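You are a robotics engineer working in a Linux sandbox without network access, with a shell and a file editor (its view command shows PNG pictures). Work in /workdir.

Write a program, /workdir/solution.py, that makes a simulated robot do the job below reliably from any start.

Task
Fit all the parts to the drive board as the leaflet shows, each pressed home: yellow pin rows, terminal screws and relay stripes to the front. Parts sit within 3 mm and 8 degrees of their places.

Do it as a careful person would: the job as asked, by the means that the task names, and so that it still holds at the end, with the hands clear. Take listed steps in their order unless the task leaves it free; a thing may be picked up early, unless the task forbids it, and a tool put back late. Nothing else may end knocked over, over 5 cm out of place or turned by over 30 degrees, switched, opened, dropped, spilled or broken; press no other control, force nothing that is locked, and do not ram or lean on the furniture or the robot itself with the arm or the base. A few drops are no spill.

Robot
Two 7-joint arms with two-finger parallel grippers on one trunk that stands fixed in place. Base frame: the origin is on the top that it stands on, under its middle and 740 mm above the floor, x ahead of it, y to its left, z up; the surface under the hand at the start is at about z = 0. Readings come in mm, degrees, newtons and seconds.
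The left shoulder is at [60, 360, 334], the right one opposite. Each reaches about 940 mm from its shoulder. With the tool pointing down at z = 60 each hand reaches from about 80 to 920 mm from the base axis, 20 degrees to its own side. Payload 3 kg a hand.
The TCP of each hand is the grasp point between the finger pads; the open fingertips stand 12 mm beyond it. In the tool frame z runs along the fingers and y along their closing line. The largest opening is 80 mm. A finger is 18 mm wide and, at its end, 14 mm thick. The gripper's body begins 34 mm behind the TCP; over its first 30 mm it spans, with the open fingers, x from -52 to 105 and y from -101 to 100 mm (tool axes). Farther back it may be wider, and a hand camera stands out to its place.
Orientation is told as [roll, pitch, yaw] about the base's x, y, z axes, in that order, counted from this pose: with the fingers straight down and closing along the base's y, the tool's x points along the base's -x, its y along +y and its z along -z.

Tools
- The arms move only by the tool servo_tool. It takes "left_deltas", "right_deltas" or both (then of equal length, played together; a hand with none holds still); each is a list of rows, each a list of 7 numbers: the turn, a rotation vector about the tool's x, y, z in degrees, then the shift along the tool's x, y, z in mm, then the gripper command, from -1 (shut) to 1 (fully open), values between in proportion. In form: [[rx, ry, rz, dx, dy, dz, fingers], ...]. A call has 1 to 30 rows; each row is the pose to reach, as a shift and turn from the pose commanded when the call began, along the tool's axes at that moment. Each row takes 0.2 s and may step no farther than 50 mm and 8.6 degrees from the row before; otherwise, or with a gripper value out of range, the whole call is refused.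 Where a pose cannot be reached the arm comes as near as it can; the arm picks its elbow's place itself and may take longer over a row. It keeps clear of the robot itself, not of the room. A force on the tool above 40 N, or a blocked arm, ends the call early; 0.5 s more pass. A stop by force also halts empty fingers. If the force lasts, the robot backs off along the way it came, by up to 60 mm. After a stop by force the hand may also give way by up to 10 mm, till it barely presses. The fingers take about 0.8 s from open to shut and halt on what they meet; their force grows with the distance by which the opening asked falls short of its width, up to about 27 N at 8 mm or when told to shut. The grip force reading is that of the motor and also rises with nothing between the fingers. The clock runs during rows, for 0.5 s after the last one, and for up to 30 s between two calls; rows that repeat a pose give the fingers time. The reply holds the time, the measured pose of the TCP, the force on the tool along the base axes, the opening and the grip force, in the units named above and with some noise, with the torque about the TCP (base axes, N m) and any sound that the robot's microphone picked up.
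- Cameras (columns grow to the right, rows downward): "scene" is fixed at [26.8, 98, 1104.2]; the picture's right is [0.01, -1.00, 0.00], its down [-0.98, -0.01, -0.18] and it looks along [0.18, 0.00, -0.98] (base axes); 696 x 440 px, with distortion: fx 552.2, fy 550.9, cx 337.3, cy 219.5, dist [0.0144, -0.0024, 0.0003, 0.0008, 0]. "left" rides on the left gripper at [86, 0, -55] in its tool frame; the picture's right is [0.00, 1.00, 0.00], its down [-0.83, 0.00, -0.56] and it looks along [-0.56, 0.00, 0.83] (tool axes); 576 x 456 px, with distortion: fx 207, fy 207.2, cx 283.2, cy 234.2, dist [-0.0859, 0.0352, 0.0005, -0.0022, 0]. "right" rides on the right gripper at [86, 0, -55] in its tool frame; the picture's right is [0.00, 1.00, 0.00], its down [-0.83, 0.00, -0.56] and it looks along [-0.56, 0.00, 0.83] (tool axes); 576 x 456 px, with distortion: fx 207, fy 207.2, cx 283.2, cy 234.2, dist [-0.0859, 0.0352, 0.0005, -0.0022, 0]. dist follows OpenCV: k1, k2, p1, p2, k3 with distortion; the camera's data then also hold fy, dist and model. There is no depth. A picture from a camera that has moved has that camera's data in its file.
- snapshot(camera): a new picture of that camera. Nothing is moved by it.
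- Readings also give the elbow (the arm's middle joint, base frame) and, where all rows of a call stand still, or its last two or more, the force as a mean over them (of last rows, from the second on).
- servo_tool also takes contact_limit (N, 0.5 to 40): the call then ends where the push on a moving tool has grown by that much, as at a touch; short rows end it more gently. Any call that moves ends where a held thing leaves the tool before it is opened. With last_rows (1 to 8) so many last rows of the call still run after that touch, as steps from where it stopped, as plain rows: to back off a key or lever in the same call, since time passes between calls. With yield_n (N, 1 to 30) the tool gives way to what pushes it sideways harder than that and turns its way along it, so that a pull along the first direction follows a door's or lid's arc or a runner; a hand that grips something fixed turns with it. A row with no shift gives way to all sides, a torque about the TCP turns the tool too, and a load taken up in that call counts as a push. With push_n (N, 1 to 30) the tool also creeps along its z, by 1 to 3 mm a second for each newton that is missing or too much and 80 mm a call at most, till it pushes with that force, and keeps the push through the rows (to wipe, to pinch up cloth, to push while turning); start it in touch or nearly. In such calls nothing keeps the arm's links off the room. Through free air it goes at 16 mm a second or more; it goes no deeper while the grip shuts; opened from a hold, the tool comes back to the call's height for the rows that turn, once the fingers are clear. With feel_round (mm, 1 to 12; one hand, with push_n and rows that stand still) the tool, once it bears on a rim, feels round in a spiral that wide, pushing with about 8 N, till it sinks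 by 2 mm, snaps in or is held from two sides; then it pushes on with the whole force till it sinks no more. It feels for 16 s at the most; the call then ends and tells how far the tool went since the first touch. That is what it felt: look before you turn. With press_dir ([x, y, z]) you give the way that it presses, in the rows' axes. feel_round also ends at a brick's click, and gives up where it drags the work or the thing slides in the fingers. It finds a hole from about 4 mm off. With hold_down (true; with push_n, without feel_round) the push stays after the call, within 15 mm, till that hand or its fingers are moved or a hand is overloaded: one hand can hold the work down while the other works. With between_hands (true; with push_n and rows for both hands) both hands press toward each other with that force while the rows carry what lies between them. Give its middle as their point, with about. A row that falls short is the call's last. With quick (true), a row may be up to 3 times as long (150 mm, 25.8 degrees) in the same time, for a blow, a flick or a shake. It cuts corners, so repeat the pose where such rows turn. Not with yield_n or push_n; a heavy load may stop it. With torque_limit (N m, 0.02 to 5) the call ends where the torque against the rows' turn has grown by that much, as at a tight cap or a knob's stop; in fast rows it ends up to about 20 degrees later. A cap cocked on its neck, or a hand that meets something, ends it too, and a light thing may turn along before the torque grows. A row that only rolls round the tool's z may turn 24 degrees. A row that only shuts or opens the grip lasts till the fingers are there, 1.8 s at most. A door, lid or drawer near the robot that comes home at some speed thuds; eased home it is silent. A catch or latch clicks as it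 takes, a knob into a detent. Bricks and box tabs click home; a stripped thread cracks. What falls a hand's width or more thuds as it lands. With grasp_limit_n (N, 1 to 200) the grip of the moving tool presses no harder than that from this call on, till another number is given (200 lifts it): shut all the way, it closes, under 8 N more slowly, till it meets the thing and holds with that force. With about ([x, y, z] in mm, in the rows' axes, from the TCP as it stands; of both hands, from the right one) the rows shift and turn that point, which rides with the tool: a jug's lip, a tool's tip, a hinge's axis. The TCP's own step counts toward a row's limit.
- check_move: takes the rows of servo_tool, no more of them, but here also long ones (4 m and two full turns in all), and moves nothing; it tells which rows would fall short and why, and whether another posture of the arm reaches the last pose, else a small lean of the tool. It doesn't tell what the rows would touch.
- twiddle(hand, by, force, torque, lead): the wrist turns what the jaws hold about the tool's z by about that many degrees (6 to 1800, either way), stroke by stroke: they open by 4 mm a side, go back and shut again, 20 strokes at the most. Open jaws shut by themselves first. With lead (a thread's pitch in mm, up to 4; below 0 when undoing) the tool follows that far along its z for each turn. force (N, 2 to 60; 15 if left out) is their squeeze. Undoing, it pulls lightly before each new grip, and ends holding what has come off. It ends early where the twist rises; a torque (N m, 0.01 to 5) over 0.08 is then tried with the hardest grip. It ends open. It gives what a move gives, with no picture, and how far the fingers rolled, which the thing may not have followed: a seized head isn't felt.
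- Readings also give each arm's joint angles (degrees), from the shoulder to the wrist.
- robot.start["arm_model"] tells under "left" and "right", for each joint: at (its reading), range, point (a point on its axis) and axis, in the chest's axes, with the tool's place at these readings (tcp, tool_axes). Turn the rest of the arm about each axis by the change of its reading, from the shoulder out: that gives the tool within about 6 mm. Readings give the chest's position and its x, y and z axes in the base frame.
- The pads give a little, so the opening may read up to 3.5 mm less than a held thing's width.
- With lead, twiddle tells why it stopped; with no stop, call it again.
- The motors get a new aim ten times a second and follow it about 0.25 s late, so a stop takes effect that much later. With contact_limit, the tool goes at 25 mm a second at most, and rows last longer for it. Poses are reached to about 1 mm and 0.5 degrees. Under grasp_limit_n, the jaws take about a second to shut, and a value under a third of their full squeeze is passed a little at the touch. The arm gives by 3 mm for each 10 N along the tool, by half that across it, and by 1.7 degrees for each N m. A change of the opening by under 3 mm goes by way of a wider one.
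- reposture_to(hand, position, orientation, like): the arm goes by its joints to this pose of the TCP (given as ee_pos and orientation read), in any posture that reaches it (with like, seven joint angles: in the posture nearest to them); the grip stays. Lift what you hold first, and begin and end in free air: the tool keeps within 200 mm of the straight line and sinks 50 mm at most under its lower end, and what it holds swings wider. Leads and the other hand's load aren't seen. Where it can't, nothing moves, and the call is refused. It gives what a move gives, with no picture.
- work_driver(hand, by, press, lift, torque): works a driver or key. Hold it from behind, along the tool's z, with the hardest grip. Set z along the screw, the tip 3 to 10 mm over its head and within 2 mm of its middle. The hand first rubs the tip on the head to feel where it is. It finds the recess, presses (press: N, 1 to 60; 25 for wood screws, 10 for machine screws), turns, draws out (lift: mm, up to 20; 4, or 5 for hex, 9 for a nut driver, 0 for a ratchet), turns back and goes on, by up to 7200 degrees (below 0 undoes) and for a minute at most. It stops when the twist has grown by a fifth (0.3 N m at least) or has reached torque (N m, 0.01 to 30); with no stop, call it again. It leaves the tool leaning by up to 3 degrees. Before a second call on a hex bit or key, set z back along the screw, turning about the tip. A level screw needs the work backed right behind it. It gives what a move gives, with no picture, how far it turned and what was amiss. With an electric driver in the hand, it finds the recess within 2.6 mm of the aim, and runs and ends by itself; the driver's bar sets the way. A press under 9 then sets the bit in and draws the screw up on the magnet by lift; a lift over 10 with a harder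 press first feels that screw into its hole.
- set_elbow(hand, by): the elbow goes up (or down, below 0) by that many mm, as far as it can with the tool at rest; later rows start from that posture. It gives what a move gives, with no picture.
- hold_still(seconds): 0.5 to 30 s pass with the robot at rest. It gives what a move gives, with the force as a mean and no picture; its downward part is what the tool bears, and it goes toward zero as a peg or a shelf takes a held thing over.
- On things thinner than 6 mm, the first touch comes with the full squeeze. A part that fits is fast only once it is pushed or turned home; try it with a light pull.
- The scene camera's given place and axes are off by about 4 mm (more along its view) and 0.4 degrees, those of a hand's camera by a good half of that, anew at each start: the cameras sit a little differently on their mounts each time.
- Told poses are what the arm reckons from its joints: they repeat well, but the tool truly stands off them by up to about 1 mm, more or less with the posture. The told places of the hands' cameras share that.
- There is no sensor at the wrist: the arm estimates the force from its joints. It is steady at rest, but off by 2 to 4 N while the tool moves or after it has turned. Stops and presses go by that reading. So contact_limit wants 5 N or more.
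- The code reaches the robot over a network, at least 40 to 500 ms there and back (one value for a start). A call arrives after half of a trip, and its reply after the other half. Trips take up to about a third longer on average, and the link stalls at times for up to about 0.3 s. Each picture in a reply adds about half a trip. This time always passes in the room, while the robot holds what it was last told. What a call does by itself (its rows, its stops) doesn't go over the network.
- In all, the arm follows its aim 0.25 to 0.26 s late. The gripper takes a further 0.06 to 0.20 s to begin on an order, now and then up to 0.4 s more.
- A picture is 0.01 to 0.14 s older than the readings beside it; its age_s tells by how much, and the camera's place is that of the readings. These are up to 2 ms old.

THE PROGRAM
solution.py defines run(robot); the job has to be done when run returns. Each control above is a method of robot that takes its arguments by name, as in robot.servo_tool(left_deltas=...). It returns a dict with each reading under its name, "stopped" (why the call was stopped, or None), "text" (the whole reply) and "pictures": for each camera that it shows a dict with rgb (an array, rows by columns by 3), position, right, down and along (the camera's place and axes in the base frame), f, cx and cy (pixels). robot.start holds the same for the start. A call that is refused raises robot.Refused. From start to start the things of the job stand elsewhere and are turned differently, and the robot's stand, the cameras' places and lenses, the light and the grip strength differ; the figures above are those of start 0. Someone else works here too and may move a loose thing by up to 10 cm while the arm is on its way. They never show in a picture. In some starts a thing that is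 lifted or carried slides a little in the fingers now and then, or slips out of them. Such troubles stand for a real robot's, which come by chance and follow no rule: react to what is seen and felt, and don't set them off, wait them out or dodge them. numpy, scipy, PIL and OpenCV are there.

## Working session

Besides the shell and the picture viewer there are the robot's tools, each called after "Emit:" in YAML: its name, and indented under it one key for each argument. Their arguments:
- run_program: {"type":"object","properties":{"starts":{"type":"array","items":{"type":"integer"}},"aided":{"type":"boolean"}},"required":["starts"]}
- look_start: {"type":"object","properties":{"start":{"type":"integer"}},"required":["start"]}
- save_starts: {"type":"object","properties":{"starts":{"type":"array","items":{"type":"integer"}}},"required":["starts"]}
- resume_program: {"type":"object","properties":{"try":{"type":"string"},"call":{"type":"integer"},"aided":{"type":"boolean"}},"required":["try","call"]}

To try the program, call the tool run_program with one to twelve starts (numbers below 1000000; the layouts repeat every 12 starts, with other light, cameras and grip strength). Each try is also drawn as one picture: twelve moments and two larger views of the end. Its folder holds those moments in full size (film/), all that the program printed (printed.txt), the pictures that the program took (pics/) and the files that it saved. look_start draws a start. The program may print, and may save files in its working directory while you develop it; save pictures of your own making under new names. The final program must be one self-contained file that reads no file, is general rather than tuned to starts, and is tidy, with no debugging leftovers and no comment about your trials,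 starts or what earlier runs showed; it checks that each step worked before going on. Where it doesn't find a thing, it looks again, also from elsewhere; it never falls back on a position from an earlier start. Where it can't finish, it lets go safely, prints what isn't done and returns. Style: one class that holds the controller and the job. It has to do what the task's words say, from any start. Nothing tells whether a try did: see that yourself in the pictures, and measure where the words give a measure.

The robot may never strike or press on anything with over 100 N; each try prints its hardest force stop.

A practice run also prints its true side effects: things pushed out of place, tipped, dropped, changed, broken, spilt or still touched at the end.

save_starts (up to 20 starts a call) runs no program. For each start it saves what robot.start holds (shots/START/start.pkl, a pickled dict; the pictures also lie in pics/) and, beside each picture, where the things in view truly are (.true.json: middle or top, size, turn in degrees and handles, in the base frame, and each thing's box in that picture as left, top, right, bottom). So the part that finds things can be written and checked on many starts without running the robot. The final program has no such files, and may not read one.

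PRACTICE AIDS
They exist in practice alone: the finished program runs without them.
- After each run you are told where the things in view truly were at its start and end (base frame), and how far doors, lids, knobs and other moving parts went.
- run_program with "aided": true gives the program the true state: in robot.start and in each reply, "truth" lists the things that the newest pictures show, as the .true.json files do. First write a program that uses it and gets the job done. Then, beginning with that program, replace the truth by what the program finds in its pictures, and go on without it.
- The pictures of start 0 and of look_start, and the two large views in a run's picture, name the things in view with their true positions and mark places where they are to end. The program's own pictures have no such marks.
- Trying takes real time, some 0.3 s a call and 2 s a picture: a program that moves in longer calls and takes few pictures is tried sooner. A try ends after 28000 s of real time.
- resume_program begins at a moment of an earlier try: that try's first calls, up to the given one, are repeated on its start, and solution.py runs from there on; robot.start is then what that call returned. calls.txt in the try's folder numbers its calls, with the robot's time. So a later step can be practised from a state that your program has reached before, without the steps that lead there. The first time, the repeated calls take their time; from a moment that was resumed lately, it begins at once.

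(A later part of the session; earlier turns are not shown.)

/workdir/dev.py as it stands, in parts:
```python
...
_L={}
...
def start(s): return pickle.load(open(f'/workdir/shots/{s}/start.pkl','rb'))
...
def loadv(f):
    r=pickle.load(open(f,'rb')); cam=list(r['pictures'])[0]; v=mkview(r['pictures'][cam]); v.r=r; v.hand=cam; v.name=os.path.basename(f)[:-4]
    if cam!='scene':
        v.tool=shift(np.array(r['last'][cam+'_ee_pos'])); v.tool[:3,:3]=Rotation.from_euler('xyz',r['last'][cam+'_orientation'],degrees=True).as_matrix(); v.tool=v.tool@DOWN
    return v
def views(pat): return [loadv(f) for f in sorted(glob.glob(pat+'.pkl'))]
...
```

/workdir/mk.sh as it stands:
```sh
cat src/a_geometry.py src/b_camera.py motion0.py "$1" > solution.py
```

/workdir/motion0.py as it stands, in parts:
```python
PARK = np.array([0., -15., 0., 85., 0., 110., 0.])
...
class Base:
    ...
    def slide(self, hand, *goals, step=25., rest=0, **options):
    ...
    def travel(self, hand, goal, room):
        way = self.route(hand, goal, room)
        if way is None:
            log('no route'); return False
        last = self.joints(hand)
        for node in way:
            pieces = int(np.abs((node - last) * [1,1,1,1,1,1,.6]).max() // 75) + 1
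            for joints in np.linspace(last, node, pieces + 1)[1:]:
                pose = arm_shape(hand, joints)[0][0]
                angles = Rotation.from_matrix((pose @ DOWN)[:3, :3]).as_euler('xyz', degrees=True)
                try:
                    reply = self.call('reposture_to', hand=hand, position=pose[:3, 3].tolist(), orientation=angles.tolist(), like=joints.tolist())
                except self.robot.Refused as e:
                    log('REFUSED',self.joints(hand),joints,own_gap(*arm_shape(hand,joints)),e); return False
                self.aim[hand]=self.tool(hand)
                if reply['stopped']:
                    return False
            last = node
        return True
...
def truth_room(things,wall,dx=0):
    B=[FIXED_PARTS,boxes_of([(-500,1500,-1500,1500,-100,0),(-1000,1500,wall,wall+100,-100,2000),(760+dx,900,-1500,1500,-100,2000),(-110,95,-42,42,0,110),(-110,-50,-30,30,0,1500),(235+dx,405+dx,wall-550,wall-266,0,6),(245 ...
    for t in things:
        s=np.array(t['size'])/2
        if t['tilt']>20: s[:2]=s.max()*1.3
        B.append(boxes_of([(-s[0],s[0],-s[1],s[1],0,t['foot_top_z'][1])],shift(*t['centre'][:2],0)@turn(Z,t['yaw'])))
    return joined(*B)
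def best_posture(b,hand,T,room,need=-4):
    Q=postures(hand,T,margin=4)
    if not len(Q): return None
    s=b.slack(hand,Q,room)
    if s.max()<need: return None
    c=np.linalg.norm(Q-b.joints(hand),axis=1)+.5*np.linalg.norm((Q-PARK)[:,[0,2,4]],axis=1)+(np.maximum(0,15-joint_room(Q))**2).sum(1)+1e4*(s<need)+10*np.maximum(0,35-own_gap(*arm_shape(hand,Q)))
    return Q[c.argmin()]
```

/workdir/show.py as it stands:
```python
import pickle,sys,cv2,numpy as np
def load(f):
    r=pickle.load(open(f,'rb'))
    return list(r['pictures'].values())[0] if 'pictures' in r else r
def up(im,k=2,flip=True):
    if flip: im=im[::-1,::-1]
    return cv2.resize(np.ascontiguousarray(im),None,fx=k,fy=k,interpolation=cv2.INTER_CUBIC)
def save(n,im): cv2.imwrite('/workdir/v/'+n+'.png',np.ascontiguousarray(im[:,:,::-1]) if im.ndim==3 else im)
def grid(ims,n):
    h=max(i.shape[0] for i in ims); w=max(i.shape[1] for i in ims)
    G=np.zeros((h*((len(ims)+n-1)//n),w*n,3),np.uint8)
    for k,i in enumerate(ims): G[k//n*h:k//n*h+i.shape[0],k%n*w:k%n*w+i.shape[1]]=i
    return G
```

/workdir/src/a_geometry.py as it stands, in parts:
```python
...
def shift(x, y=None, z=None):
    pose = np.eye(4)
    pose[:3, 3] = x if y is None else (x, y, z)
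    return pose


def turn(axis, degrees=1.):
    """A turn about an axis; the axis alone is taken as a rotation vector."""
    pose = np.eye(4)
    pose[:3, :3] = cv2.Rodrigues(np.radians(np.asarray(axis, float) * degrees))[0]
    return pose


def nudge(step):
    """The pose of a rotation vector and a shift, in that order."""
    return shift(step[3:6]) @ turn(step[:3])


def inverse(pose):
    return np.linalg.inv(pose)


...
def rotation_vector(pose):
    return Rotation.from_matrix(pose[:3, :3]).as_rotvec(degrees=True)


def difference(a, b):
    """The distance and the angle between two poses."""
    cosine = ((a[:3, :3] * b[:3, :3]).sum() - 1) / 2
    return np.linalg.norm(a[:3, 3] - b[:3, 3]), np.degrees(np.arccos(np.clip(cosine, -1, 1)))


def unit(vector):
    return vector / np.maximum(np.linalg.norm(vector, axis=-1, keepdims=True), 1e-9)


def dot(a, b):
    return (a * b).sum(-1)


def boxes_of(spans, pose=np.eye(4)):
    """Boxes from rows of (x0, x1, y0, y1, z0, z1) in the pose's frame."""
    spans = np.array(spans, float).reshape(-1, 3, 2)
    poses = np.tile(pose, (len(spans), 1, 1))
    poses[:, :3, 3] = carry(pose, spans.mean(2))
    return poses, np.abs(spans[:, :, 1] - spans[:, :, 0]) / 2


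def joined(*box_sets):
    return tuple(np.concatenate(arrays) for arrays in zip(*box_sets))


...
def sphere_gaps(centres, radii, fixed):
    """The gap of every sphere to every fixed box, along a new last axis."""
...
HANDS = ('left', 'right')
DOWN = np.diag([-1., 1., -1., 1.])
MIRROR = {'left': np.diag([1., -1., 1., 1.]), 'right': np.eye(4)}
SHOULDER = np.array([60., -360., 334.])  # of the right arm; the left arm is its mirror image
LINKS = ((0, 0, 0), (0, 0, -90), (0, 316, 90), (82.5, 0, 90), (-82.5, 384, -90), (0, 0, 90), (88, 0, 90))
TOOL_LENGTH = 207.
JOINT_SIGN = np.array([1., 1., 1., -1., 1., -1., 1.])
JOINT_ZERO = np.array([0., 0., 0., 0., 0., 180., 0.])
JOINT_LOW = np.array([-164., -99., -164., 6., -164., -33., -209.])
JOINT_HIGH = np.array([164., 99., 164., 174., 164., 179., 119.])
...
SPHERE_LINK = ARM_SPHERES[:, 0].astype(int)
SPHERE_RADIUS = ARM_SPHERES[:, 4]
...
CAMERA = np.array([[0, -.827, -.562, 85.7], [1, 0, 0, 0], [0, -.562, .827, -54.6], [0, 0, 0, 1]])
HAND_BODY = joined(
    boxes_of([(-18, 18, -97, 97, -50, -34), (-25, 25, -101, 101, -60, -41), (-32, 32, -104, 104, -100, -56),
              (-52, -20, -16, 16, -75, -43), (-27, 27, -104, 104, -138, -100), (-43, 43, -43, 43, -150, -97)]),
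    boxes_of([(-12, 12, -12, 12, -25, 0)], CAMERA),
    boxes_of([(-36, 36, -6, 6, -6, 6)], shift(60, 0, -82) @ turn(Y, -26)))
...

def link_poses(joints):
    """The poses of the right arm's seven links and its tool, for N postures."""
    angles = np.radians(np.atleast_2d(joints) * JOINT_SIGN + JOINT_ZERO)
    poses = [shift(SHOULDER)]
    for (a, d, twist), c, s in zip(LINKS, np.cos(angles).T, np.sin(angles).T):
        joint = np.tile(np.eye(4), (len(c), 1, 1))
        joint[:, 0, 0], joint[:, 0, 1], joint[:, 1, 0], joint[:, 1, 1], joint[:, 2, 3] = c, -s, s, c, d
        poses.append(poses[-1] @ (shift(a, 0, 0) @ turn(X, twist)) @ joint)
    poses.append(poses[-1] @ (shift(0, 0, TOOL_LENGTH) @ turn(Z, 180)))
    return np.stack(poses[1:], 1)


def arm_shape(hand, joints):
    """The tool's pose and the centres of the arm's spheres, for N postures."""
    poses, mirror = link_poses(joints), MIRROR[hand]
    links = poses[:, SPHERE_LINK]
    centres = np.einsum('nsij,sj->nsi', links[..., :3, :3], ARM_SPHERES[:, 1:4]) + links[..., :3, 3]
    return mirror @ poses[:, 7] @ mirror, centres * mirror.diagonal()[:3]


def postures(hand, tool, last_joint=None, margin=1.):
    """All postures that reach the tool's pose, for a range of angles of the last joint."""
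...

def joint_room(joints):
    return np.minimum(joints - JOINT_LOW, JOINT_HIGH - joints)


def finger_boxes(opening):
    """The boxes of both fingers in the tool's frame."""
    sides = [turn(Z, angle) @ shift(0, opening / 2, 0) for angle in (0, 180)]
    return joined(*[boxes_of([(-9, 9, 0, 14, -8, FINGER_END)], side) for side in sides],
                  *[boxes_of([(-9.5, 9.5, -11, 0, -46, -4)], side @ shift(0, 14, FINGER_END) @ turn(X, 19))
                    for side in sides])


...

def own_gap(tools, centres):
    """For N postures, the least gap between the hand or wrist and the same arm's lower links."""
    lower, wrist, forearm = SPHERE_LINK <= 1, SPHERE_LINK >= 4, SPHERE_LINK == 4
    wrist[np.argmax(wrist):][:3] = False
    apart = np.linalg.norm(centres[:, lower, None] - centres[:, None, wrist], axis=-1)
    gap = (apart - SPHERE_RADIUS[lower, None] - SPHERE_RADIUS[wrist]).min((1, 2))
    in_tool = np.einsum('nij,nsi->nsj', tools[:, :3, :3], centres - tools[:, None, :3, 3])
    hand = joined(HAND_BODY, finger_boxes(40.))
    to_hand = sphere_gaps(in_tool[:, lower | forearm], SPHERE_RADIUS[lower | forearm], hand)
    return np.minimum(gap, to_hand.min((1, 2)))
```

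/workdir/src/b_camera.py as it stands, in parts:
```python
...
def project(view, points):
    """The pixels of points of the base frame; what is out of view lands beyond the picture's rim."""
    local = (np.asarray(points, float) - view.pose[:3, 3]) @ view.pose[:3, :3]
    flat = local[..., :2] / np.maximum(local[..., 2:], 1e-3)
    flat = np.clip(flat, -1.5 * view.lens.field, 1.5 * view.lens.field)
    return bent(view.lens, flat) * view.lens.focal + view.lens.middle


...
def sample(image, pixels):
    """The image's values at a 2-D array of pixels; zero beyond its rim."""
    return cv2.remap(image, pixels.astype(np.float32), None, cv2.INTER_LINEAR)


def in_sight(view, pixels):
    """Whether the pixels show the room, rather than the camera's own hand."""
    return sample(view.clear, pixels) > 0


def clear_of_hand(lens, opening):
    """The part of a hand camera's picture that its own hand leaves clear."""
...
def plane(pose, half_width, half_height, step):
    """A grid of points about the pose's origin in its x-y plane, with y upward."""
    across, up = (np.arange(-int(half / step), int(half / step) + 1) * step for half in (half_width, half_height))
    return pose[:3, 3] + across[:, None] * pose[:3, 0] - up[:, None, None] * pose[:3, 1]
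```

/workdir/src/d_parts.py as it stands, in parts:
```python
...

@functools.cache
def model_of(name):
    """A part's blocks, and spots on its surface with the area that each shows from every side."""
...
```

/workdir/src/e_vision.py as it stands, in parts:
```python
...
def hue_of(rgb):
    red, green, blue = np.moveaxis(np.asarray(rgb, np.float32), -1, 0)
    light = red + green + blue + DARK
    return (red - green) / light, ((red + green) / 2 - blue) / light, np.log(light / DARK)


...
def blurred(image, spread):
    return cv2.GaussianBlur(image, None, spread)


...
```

```bash
cd /workdir
python3 - <<'E'
s=open('src/a_geometry.py').read()
a=s.index('def link_poses'); b=s.index('def arm_shape')
s=s[:a]+'''def link_poses(joints):
    """The poses of the right arm's seven links and its tool, for N postures."""
    angles = np.radians(np.atleast_2d(joints) * JOINT_SIGN + JOINT_ZERO)
    turns = np.tile(np.eye(4), angles.shape + (1, 1))
    turns[..., 0, 0] = turns[..., 1, 1] = np.cos(angles)
    turns[..., 1, 0], turns[..., 0, 1] = np.sin(angles), -np.sin(angles)
    steps = [*(LINK_STEPS @ turns).swapaxes(0, 1), TOOL_STEP]
    return np.stack(list(itertools.accumulate(steps, np.matmul, initial=shift(SHOULDER)))[1:], 1)


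'''+s[b:]
s=s.replace("TOOL_LENGTH = 207.\n","""TOOL_LENGTH = 207.
LINK_STEPS = np.array([shift(a, 0, 0) @ turn(X, twist) @ shift(0, 0, d) for a, d, twist in LINKS])
TOOL_STEP = shift(0, 0, TOOL_LENGTH) @ turn(Z, 180)
""")
s=s.replace('''def joint_room(joints):''','''def followed(hand, joints, tools):
    """How N postures change as the tool passes through some poses, and whether each keeps up with it."""
    track, keeps_up = [], np.ones(len(joints), bool)
    for tool in MIRROR[hand] @ tools @ MIRROR[hand]:
        for _ in range(3):
            poses = link_poses(joints)
            axes, at = poses[:, :7, :3, 2], poses[:, 7, :3]
            miss = np.c_[tool[:3, 3] - at[..., 3], 100 * np.cross(at[..., :3], tool[:3, :3], axis=-2).sum(-1)]
            rates = np.concatenate([np.cross(axes, at[:, None, :, 3] - poses[:, :7, :3, 3]), 200 * axes], -1)
            free = rates * np.clip(joint_room(joints) / 6, .01, 1)[..., None]
            step = free @ np.linalg.solve(rates.swapaxes(1, 2) @ free + np.eye(6), miss[..., None])
            joints = np.clip(joints + np.clip(np.degrees(step[..., 0]), -9, 9), JOINT_LOW, JOINT_HIGH)
        keeps_up &= np.abs(miss).max(1) < 1
        track.append(joints)
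    return np.stack(track, 1), keeps_up


def joint_room(joints):''')
s=s.replace('''def unit(vector):''','''def between(poses, length=12., angle=5.):
    """Poses in even steps along straight lines from the first of the given ones to the last."""
    steps = []
    for a, b in zip(poses, poses[1:]):
        move = inverse(a) @ b
        count = int(max(np.divide(difference(a, b), (length, angle)))) + 1
        whole = np.r_[rotation_vector(move), move[:3, 3]]
        steps += [a @ nudge(whole * (k + 1) / count) for k in range(count)]
    return np.array(steps)


def unit(vector):''')
a=s.index('def own_gap')
s=s[:a]+'''def hand_boxes(opening):
    return joined(HAND_BODY, finger_boxes(opening))


def hand_to_spheres(tools, boxes, centres, radii):
    """For N poses of the tool, the least gap between boxes that ride on it and spheres."""
    in_tool = (centres - tools[:, None, :3, 3]) @ tools[:, :3, :3]
    return sphere_gaps(in_tool, radii, boxes).min((1, 2))


def spheres_gap(centres, radii, other_centres, other_radii):
    """For N places of some spheres, the least gap to other spheres."""
    squares = (dot(centres, centres)[..., None] + dot(other_centres, other_centres)[..., None, :]
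               - 2 * centres @ other_centres.swapaxes(-1, -2))
    return (np.sqrt(np.abs(squares)) - radii[:, None] - other_radii).min((-1, -2))


def own_gap(tools, centres, boxes):
    """For N postures, the least gap between the hand or wrist and the same arm's lower links."""
    number = np.arange(len(SPHERE_LINK)) - np.argmax(SPHERE_LINK == 4)
    lower, wrist = SPHERE_LINK <= 1, number >= 3
    near = lower | ((number >= 0) & (number < 4))
    return np.minimum(spheres_gap(centres[:, lower], SPHERE_RADIUS[lower], centres[:, wrist], SPHERE_RADIUS[wrist]),
                      hand_to_spheres(tools, boxes, centres[:, near], SPHERE_RADIUS[near]))
'''
s=s.replace("def finger_boxes(opening):","@functools.cache\ndef finger_boxes(opening):")
open('src/a_geometry.py','w').write(s)
s=open('motion0.py').read()
s=s.replace("own_gap(tools, centres)","own_gap(tools, centres, riding)").replace("own_gap(*arm_shape(hand,joints))","0").replace("own_gap(*arm_shape(hand,Q))","own_gap(*arm_shape(hand,Q),hand_boxes(40))")
open('motion0.py','w').write(s)
E
cat > e5.py <<'E'
WALL=[550,550,550,550,800,650,750,700,750,650,650,650]
def run(robot):
    b=Base(robot)
    L=int(np.argmin([np.linalg.norm(np.array(p)-robot.start['left_ee_pos']) for p in LP]))
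    wall=WALL[L]; dx=-50*(L in(4,7))
    room=joined(truth_room([],wall,dx),boxes_of([(400,700,-1000,wall-200,0,265)]))
    def sn(c,n):
        r=robot.snapshot(camera=c); r['last']={k:v for k,v in b.reading.items() if k not in('pictures',)}; pickle.dump(r,open(n+'.pkl','wb'))
    pickle.dump(robot.start,open('start.pk','wb'))
    for h in HANDS: b.travel(h,PARK,room); b.opening[h]=0; b.slide(h,b.aim[h])
    for c in HANDS+('scene',): sn(c,'park_'+c)
    n=0
    for h in ('right','left'):
        for x,y in [(x,y) for y in (wall-900,wall-650,wall-400,wall-150) for x in (150,380,600)]:
            if (h=='left')!=(y<60): continue
            cand=[]
            for yaw in range(0,360,45):
                T=shift(x+dx,y,370)@turn(Z,yaw)@turn(Y,-17)@DOWN@shift(-CAMERA[:3,3])
                q=best_posture(b,h,T,room,5)
                if q is not None: cand.append((np.linalg.norm(q-b.joints(h))+(np.maximum(0,20-joint_room(q))**2).sum(),q))
            if cand and b.travel(h,min(cand,key=lambda c:c[0])[1],room): sn(h,'high_%02d'%n); n+=1
        b.travel(h,PARK,room)
E
python3 - <<'E' >> e5.py
from dev import *
print('LP=',[start(s)['left_ee_pos'] for s in range(12)])
E
sh mk.sh e5.py; tail -1 e5.py; df -h /workdir | tail -1; (sleep 45; top -bn1 | head -15) > top.txt 2>&1 &
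```

```text
LP= [[570.5, 270.8, 277.8], [479.3, 392.7, 284.4], [464.0, 412.8, 307.7], [520.5, 425.0, 293.1], [66.2, 667.6, 344.4], [364.7, 505.1, 259.8], [453.8, 507.6, 355.7], [409.4, 459.2, 256.7], [331.2, 394.4, 306.2], [343.7, 525.8, 292.4], [337.6, 486.0, 320.7], [446.7, 528.0, 355.6]]
/dev/vda        252G  1.8G   80G   3% /
```

Emit:
run_program:
  starts: [36,40,43,45]
  aided: true

```text
start 36: the program ran to its end; ended at 35 s after 21 calls; force stops 1, the hardest at 40 N; side effects: none; picture: runs/011_start36/film.png
truly, at the start (base frame, mm): blue processor module middle [225.0, 228.0, 20.0], turned -19.0 degrees; purple gyro module middle [417.0, 501.0, 5.0], turned 83.0 degrees; white radio module middle [194.0, 424.0, 6.0], turned -70.0 degrees; red driver module middle [445.0, 360.0, 11.0], turned 20.0 degrees; green terminal plug middle [214.0, 157.0, 6.0], turned 84.0 degrees; red driver module middle [442.0, 452.0, 11.0], turned -8.0 degrees; green terminal plug middle [256.0, -167.0, 10.0], turned -68.0 degrees; red driver module middle [418.0, 19.0, 11.0], turned 131.0 degrees; green terminal plug middle [149.0, 106.0, 10.0], turned 160.0 degrees; orange terminal plug middle [185.0, -167.0, 10.0], turned 58.0 degrees; black relay middle [428.0, -65.0, 23.0], turned -90.0 degrees; black relay middle [426.0, -244.0, 18.0], turned -82.0 degrees; red blade fuse middle [290.0, -275.0, 2.0], turned 140.0 degrees; blue blade fuse middle [475.0, -54.0, 2.0], turned -94.0 degrees; yellow blade fuse middle [417.0, 45.0, 2.0], turned 43.0 degrees; leaflet middle [584.0, 209.0, 133.0], turned -87.0 degrees
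truly, at the end (base frame, mm): blue processor module middle [225.0, 228.0, 20.0], turned -19.0 degrees; purple gyro module middle [417.0, 501.0, 5.0], turned 83.0 degrees; white radio module middle [194.0, 424.0, 6.0], turned -70.0 degrees; red driver module middle [445.0, 360.0, 11.0], turned 20.0 degrees; green terminal plug middle [214.0, 157.0, 6.0], turned 84.0 degrees; red driver module middle [442.0, 452.0, 11.0], turned -8.0 degrees; green terminal plug middle [256.0, -167.0, 10.0], turned -68.0 degrees; red driver module middle [418.0, 19.0, 11.0], turned 131.0 degrees; green terminal plug middle [149.0, 106.0, 10.0], turned 160.0 degrees; orange terminal plug middle [185.0, -167.0, 10.0], turned 58.0 degrees; black relay middle [428.0, -65.0, 23.0], turned -90.0 degrees; black relay middle [426.0, -244.0, 18.0], turned -82.0 degrees; red blade fuse middle [290.0, -275.0, 2.0], turned 140.0 degrees; blue blade fuse middle [475.0, -54.0, 2.0], turned -94.0 degrees; yellow blade fuse middle [417.0, 45.0, 2.0], turned 43.0 degrees; leaflet middle [584.0, 209.0, 133.0], turned -87.0 degrees

start 40: the program ran to its end; ended at 30 s after 24 calls; force stops 0; side effects: none; picture: runs/011_start40/film.png
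truly, at the start (base frame, mm): blue processor module middle [189.0, 699.0, 21.0], turned 167.0 degrees; purple gyro module middle [127.0, 614.0, 5.0], turned -168.0 degrees; white radio module middle [385.0, 678.0, 6.0], turned -174.0 degrees; red driver module middle [378.0, 545.0, 11.0], turned 135.0 degrees; green terminal plug middle [271.0, -31.0, 10.0], turned 5.0 degrees; red driver module middle [150.0, 448.0, 11.0], turned -93.0 degrees; green terminal plug middle [403.0, 409.0, 10.0], turned 36.0 degrees; red driver module middle [125.0, 544.0, 11.0], turned 39.0 degrees; green terminal plug middle [479.0, 195.0, 10.0], turned 144.0 degrees; orange terminal plug middle [415.0, 259.0, 10.0], turned 45.0 degrees; black relay middle [291.0, 221.0, 12.0], turned -169.0 degrees; black relay middle [311.0, 119.0, 23.0], turned 93.0 degrees; red blade fuse middle [160.0, 161.0, 2.0], turned 9.0 degrees; blue blade fuse middle [36.0, 98.0, 2.0], turned -45.0 degrees; yellow blade fuse middle [406.0, 314.0, 2.0], turned -134.0 degrees; module pad middle [270.0, 652.0, 7.0], turned -90.0 degrees
truly, at the end (base frame, mm): blue processor module middle [189.0, 699.0, 21.0], turned 167.0 degrees; white radio module middle [385.0, 678.0, 6.0], turned -174.0 degrees; red driver module middle [378.0, 545.0, 11.0], turned 135.0 degrees; green terminal plug middle [271.0, -31.0, 10.0], turned 5.0 degrees; red driver module middle [150.0, 448.0, 11.0], turned -93.0 degrees; green terminal plug middle [403.0, 409.0, 10.0], turned 36.0 degrees; green terminal plug middle [479.0, 195.0, 10.0], turned 144.0 degrees; orange terminal plug middle [415.0, 259.0, 10.0], turned 45.0 degrees; black relay middle [291.0, 221.0, 12.0], turned -169.0 degrees; black relay middle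 [311.0, 119.0, 23.0], turned 93.0 degrees; red blade fuse middle [160.0, 161.0, 2.0], turned 9.0 degrees; blue blade fuse middle [36.0, 98.0, 2.0], turned -45.0 degrees; yellow blade fuse middle [406.0, 314.0, 2.0], turned -134.0 degrees

start 43: the program ran to its end; ended at 32 s after 24 calls; force stops 2, the hardest at 45 N; side effects: none; picture: runs/011_start43/film.png
truly, at the start (base frame, mm): blue processor module middle [84.0, 582.0, 7.0], turned 104.0 degrees; purple gyro module middle [410.0, 472.0, 5.0], turned 142.0 degrees; white radio module middle [185.0, 658.0, 6.0], turned -87.0 degrees; red driver module middle [366.0, 526.0, 11.0], turned 97.0 degrees; green terminal plug middle [449.0, -75.0, 10.0], turned 166.0 degrees; red driver module middle [297.0, 498.0, 25.0], turned -137.0 degrees; green terminal plug middle [149.0, 256.0, 10.0], turned -135.0 degrees; red driver module middle [229.0, 593.0, 25.0], turned -38.0 degrees; green terminal plug middle [228.0, -104.0, 10.0], turned -116.0 degrees; orange terminal plug middle [379.0, 324.0, 10.0], turned -49.0 degrees; black relay middle [353.0, 91.0, 23.0], turned -92.0 degrees; black relay middle [351.0, 39.0, 23.0], turned 88.0 degrees; red blade fuse middle [42.0, 218.0, 2.0], turned 44.0 degrees; blue blade fuse middle [198.0, 148.0, 8.0], turned 151.0 degrees; yellow blade fuse middle [128.0, -65.0, 2.0], turned 31.0 degrees; leaflet middle [520.0, 198.0, 133.0], turned -93.0 degrees
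truly, at the end (base frame, mm): purple gyro module middle [410.0, 472.0, 5.0], turned 142.0 degrees; red driver module middle [366.0, 526.0, 11.0], turned 97.0 degrees; green terminal plug middle [449.0, -75.0, 10.0], turned 166.0 degrees; red driver module middle [297.0, 498.0, 25.0], turned -137.0 degrees; green terminal plug middle [149.0, 256.0, 10.0], turned -135.0 degrees; green terminal plug middle [228.0, -104.0, 10.0], turned -116.0 degrees; orange terminal plug middle [379.0, 324.0, 10.0], turned -49.0 degrees; black relay middle [353.0, 91.0, 23.0], turned -92.0 degrees; black relay middle [351.0, 39.0, 23.0], turned 88.0 degrees; red blade fuse middle [42.0, 218.0, 2.0], turned 44.0 degrees; blue blade fuse middle [198.0, 148.0, 8.0], turned 151.0 degrees; yellow blade fuse middle [128.0, -65.0, 2.0], turned 31.0 degrees; leaflet middle [504.0, -345.0, 133.0], turned -90.0 degrees

start 45: the program ran to its end; ended at 35 s after 23 calls; force stops 0; side effects: none; picture: runs/011_start45/film.png
truly, at the start (base frame, mm): blue processor module middle [456.0, 445.0, 7.0], turned -126.0 degrees; purple gyro module middle [260.0, 606.0, 5.0], turned -158.0 degrees; white radio module middle [554.0, 458.0, 6.0], turned 116.0 degrees; red driver module middle [334.0, 397.0, 11.0], turned -79.0 degrees; green terminal plug middle [468.0, -58.0, 10.0], turned 24.0 degrees; red driver module middle [394.0, 635.0, 7.0], turned 85.0 degrees; green terminal plug middle [249.0, 87.0, 10.0], turned 110.0 degrees; red driver module middle [248.0, 398.0, 11.0], turned -89.0 degrees; green terminal plug middle [479.0, 141.0, 10.0], turned 87.0 degrees; orange terminal plug middle [310.0, 87.0, 10.0], turned 168.0 degrees; black relay middle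 [376.0, 30.0, 23.0], turned -90.0 degrees; black relay middle [413.0, -146.0, 18.0], turned -91.0 degrees; red blade fuse middle [214.0, 187.0, 2.0], turned -84.0 degrees; yellow blade fuse middle [178.0, 205.0, 2.0], turned -150.0 degrees; leaflet middle [630.0, 179.0, 133.0], turned -92.0 degrees; module pad middle [320.0, 502.0, 7.0], turned -90.0 degrees
truly, at the end (base frame, mm): blue processor module middle [456.0, 445.0, 7.0], turned -126.0 degrees; purple gyro module middle [260.0, 606.0, 5.0], turned -158.0 degrees; white radio module middle [554.0, 458.0, 6.0], turned 116.0 degrees; red driver module middle [334.0, 397.0, 11.0], turned -79.0 degrees; green terminal plug middle [468.0, -58.0, 10.0], turned 24.0 degrees; red driver module middle [394.0, 635.0, 7.0], turned 85.0 degrees; green terminal plug middle [249.0, 87.0, 10.0], turned 110.0 degrees; red driver module middle [248.0, 398.0, 11.0], turned -89.0 degrees; green terminal plug middle [479.0, 141.0, 10.0], turned 87.0 degrees; orange terminal plug middle [310.0, 87.0, 10.0], turned 168.0 degrees; black relay middle [376.0, 30.0, 23.0], turned -90.0 degrees; black relay middle [413.0, -146.0, 18.0], turned -91.0 degrees; red blade fuse middle [214.0, 187.0, 2.0], turned -84.0 degrees; blue blade fuse middle [108.0, 19.0, 2.0], turned 176.0 degrees; yellow blade fuse middle [178.0, 205.0, 2.0], turned -150.0 degrees
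```

```bash
cd /workdir && cat top.txt | sed -n '3,13p'; for s in 36 43; do grep -B1 "stopped" runs/011_start$s/log.txt | cut -c1-420; done; ls runs/011_start43/film
```

```text
%Cpu(s):  2.3 us,  2.3 sy,  0.0 ni, 95.3 id,  0.0 wa,  0.0 hi,  0.0 si,  0.0 st 
MiB Mem :   3984.7 total,   3487.5 free,    324.7 used,    392.2 buff/cache     
MiB Swap:      0.0 total,      0.0 free,      0.0 used.   3660.0 avail Mem 

  PID USER      PR  NI    VIRT    RES    SHR S  %CPU  %MEM     TIME+ COMMAND
    1 root      10 -10   66352  13564   9900 S   0.0   0.3   0:11.33 process_a+
    2 root      20   0       0      0      0 S   0.0   0.0   0:00.00 kthreadd
    3 root      20   0       0      0      0 S   0.0   0.0   0:00.00 pool_work+
    4 root       0 -20       0      0      0 I   0.0   0.0   0:00.00 kworker/R+
    5 root       0 -20       0      0      0 I   0.0   0.0   0:00.00 kworker/R+
    6 root       0 -20       0      0      0 I   0.0   0.0   0:00.00 kworker/R+
reposture_to right [698.0, 149.4, 343.2] [0.0, -17.0, 0.0] [31.9, 51.0, 20.0, 45.0, -28.1, 74.2, 48.2] F [0.0, -0.9, 0.6] w 0.0 11.9 None t 18.9 1.08  ('dq', array([-0.4, -0.2,  0.6,  0.4, -0.4, -0.1,  0.2]))
reposture_to right [711.4, 34.4, 434.2] [-4.5, -15.1, 1.2] [25.6, 36.8, 15.0, 54.3, -21.7, 80.5, 38.2] F [-0.1, -0.4, -0.1] w 0.0 0.1 stopped (right hand): the force on the tool passed its limit at 40 N (the readings are from after the stop); the commanded pose is now the measured one t 21.0 0.61  ('dq', array([ 25.6,  51.8,  15. , -30.7, -21.7, -29.5,  38.2]))
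reposture_to left [477.8, -150.2, 342.5] [0.0, -16.9, -0.2] [22.2, 16.5, 35.0, 101.4, -27.6, 57.9, 68.5] F [2.3, -0.6, 0.4] w 0.0 32.8 None t 28.2 0.72  ('dq', array([ 0.8, -0.2, -1. ,  0.1,  0.6, -0.2, -0.5]))
reposture_to left [662.1, -159.1, 351.9] [-1.0, -15.6, 0.6] [30.7, 44.0, 22.0, 56.2, -27.0, 71.6, 52.1] F [-1.8, 1.3, -0.9] w 0.0 0.0 stopped (left hand): the force on the tool passed its limit at 40 N (the readings are from after the stop); the commanded pose is now the measured one t 30.3 0.75  ('dq', array([-1.6, -7.2,  2.6, 11.6,  0.7, -2.7,  4.1]))
reposture_to left [662.2, -115.2, 386.5] [2.2, -16.1, -1.8] [27.3, 36.7, 21.8, 63.0, -26.5, 73.0, 48.2] F [0.6, -1.0, 0.0] w 0.0 0.1 stopped (left hand): the force on the tool passed its limit at 45 N (the readings are from after the stop); the commanded pose is now the measured one t 31.5 0.77  ('dq', array([ 27.3,  51.7,  21.8, -22. , -26.5, -37. ,  48.2]))
00_0s.png
01_5s.png
02_5s.png
03_9s.png
04_9s.png
05_16s.png
06_16s.png
07_23s.png
08_23s.png
09_30s.png
10_30s.png
11_32s.png
```

View /workdir/runs/011_start43/film.png

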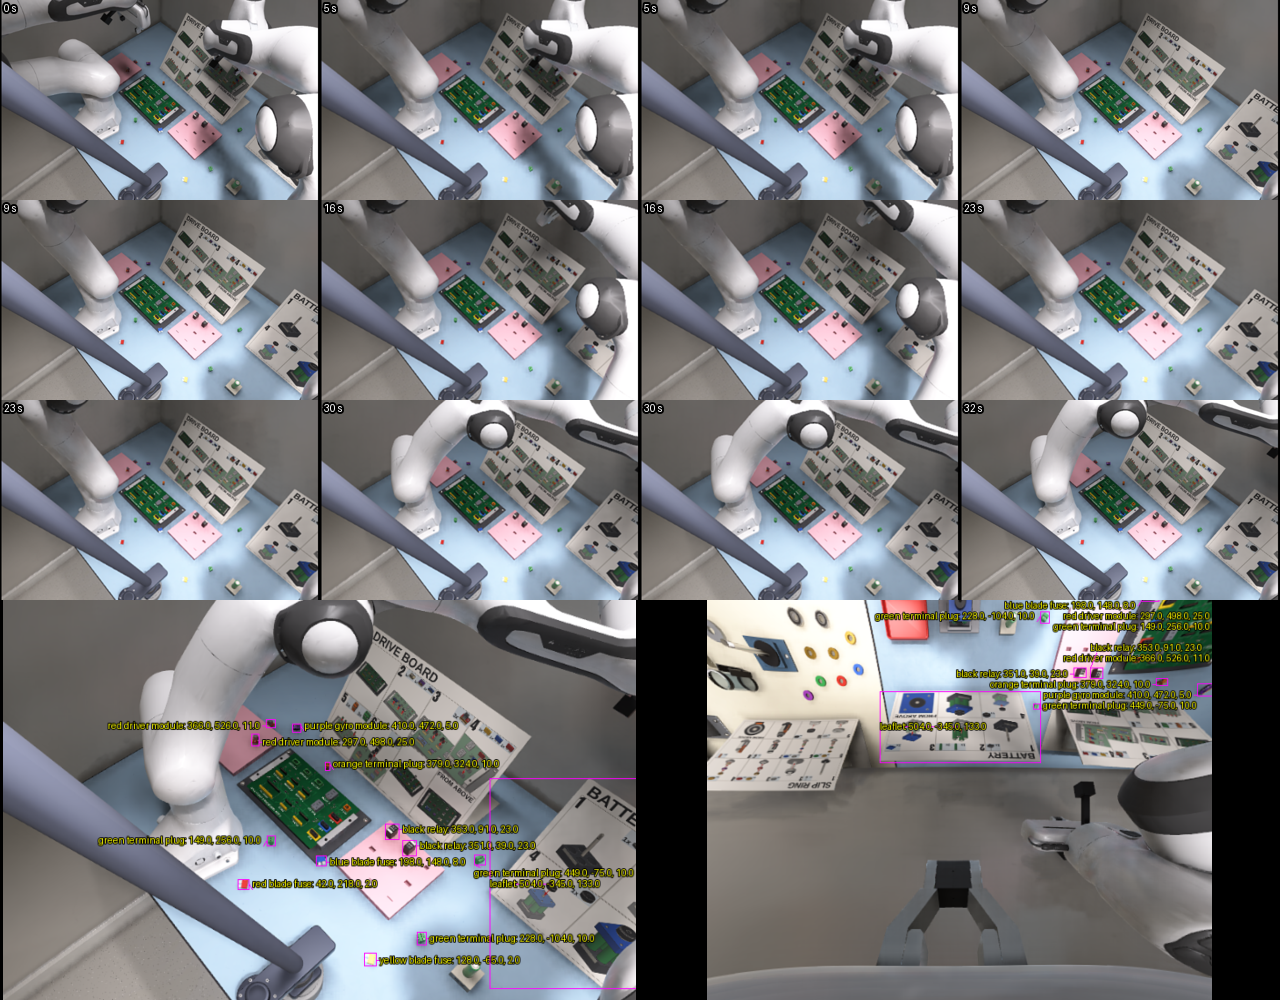

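```bash
cd /workdir && cut -c1-60 runs/011_start43/log.txt | tr '\n' ';'; python3 - <<'E'
s=open('dev.py').read()
s=s.replace("        v.tool=shift(np.array(r['last']","        v.clear=clearc(round(r['last'][cam+'_grip_width']))\n        v.tool=shift(np.array(r['last']")
s+='''@functools.cache
def clearc(w): return clear_of_hand([l for k,l in _L.items() if k[0]==207][0],w)
def stack(V,P):
    I=[];M=[]
    for v in V:
        px=project(v,P); I.append(sample(v.rgb,px)); M.append(in_sight(v,px))
    return np.array(I),np.array(M)
'''
open('dev.py','w').write(s)
E
cat > t2.py <<'E'
from dev import *
ims=[]
for s in (36,43,45):
    V=views(f'runs/011_start{s}/high*')+views(f'runs/011_start{s}/park*')
    P=plane(shift(340,100,0)@turn(Z,-90),750,450,2.5)
    I,M=stack(V,P); a,b,l=hue_of(I); blue=-(a+b)
    k=np.where(M,blue,-9).argmax(0); im=np.take_along_axis(I,k[None,...,None],0)[0]
    fr=((blue>.04)&M).sum(0)/np.maximum(M.sum(0),1); T=((blue>.04)&M).sum(0)>=1
    print(s,P[T.sum(1)>30][:,0,0][[0,-1]],P[0][T.sum(0)>50][:,1][[0,-1]])
    v=V[4]; a,b,l=hue_of(blurred(v.rgb,1))
    ims+=[im,np.dstack([(fr*255).astype(np.uint8)]*3),cv2.resize(cv2.applyColorMap(np.clip(128-(a+b)*700,0,255).astype(np.uint8),cv2.COLORMAP_JET),None,fx=.8,fy=.8)]
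save('a',grid(ims,3))
E
python3 t2.py
```

```text
reposture_to left [382.8, 421.1, 539.6] [1.2, 0.2, 2.8] [-1.;reposture_to left [478.5, 359.2, 662.2] [0.3, 0.1, 0.2] [2.0;servo_tool left [478.9, 359.7, 662.3] [0.0, -0.2, 0.2] [1.9,;reposture_to right [478.4, -360.6, 662.8] [0.2, 0.0, 0.0] [0;servo_tool right [478.5, -360.5, 662.8] [0.1, 0.1, 0.1] [0.4;reposture_to right [149.4, 198.0, 343.0] [0.1, -17.1, 89.8] ;reposture_to right [379.4, 198.0, 343.3] [-0.1, -16.8, 89.9];reposture_to right [599.7, 198.1, 343.5] [0.1, -17.1, 89.8] ;reposture_to right [281.5, 349.6, 342.2] [0.1, -16.8, -180.0;reposture_to right [410.8, 180.7, 330.2] [21.1, -18.9, 149.5;reposture_to right [477.7, -360.4, 663.3] [0.0, -0.2, -0.1] ;reposture_to left [247.4, -150.1, 342.7] [0.2, -17.1, 0.0] [;reposture_to left [477.8, -150.2, 342.5] [0.0, -16.9, -0.2] ;reposture_to left [662.1, -159.1, 351.9] [-1.0, -15.6, 0.6] ;reposture_to left [662.2, -115.2, 386.5] [2.2, -16.1, -1.8] ;36 [ 785. -110.] [ 532.5 -650. ]
43 [ 747.5 -110. ] [ 692.5 -607.5]
45 [ 735. -110.] [ 635. -650.]
```

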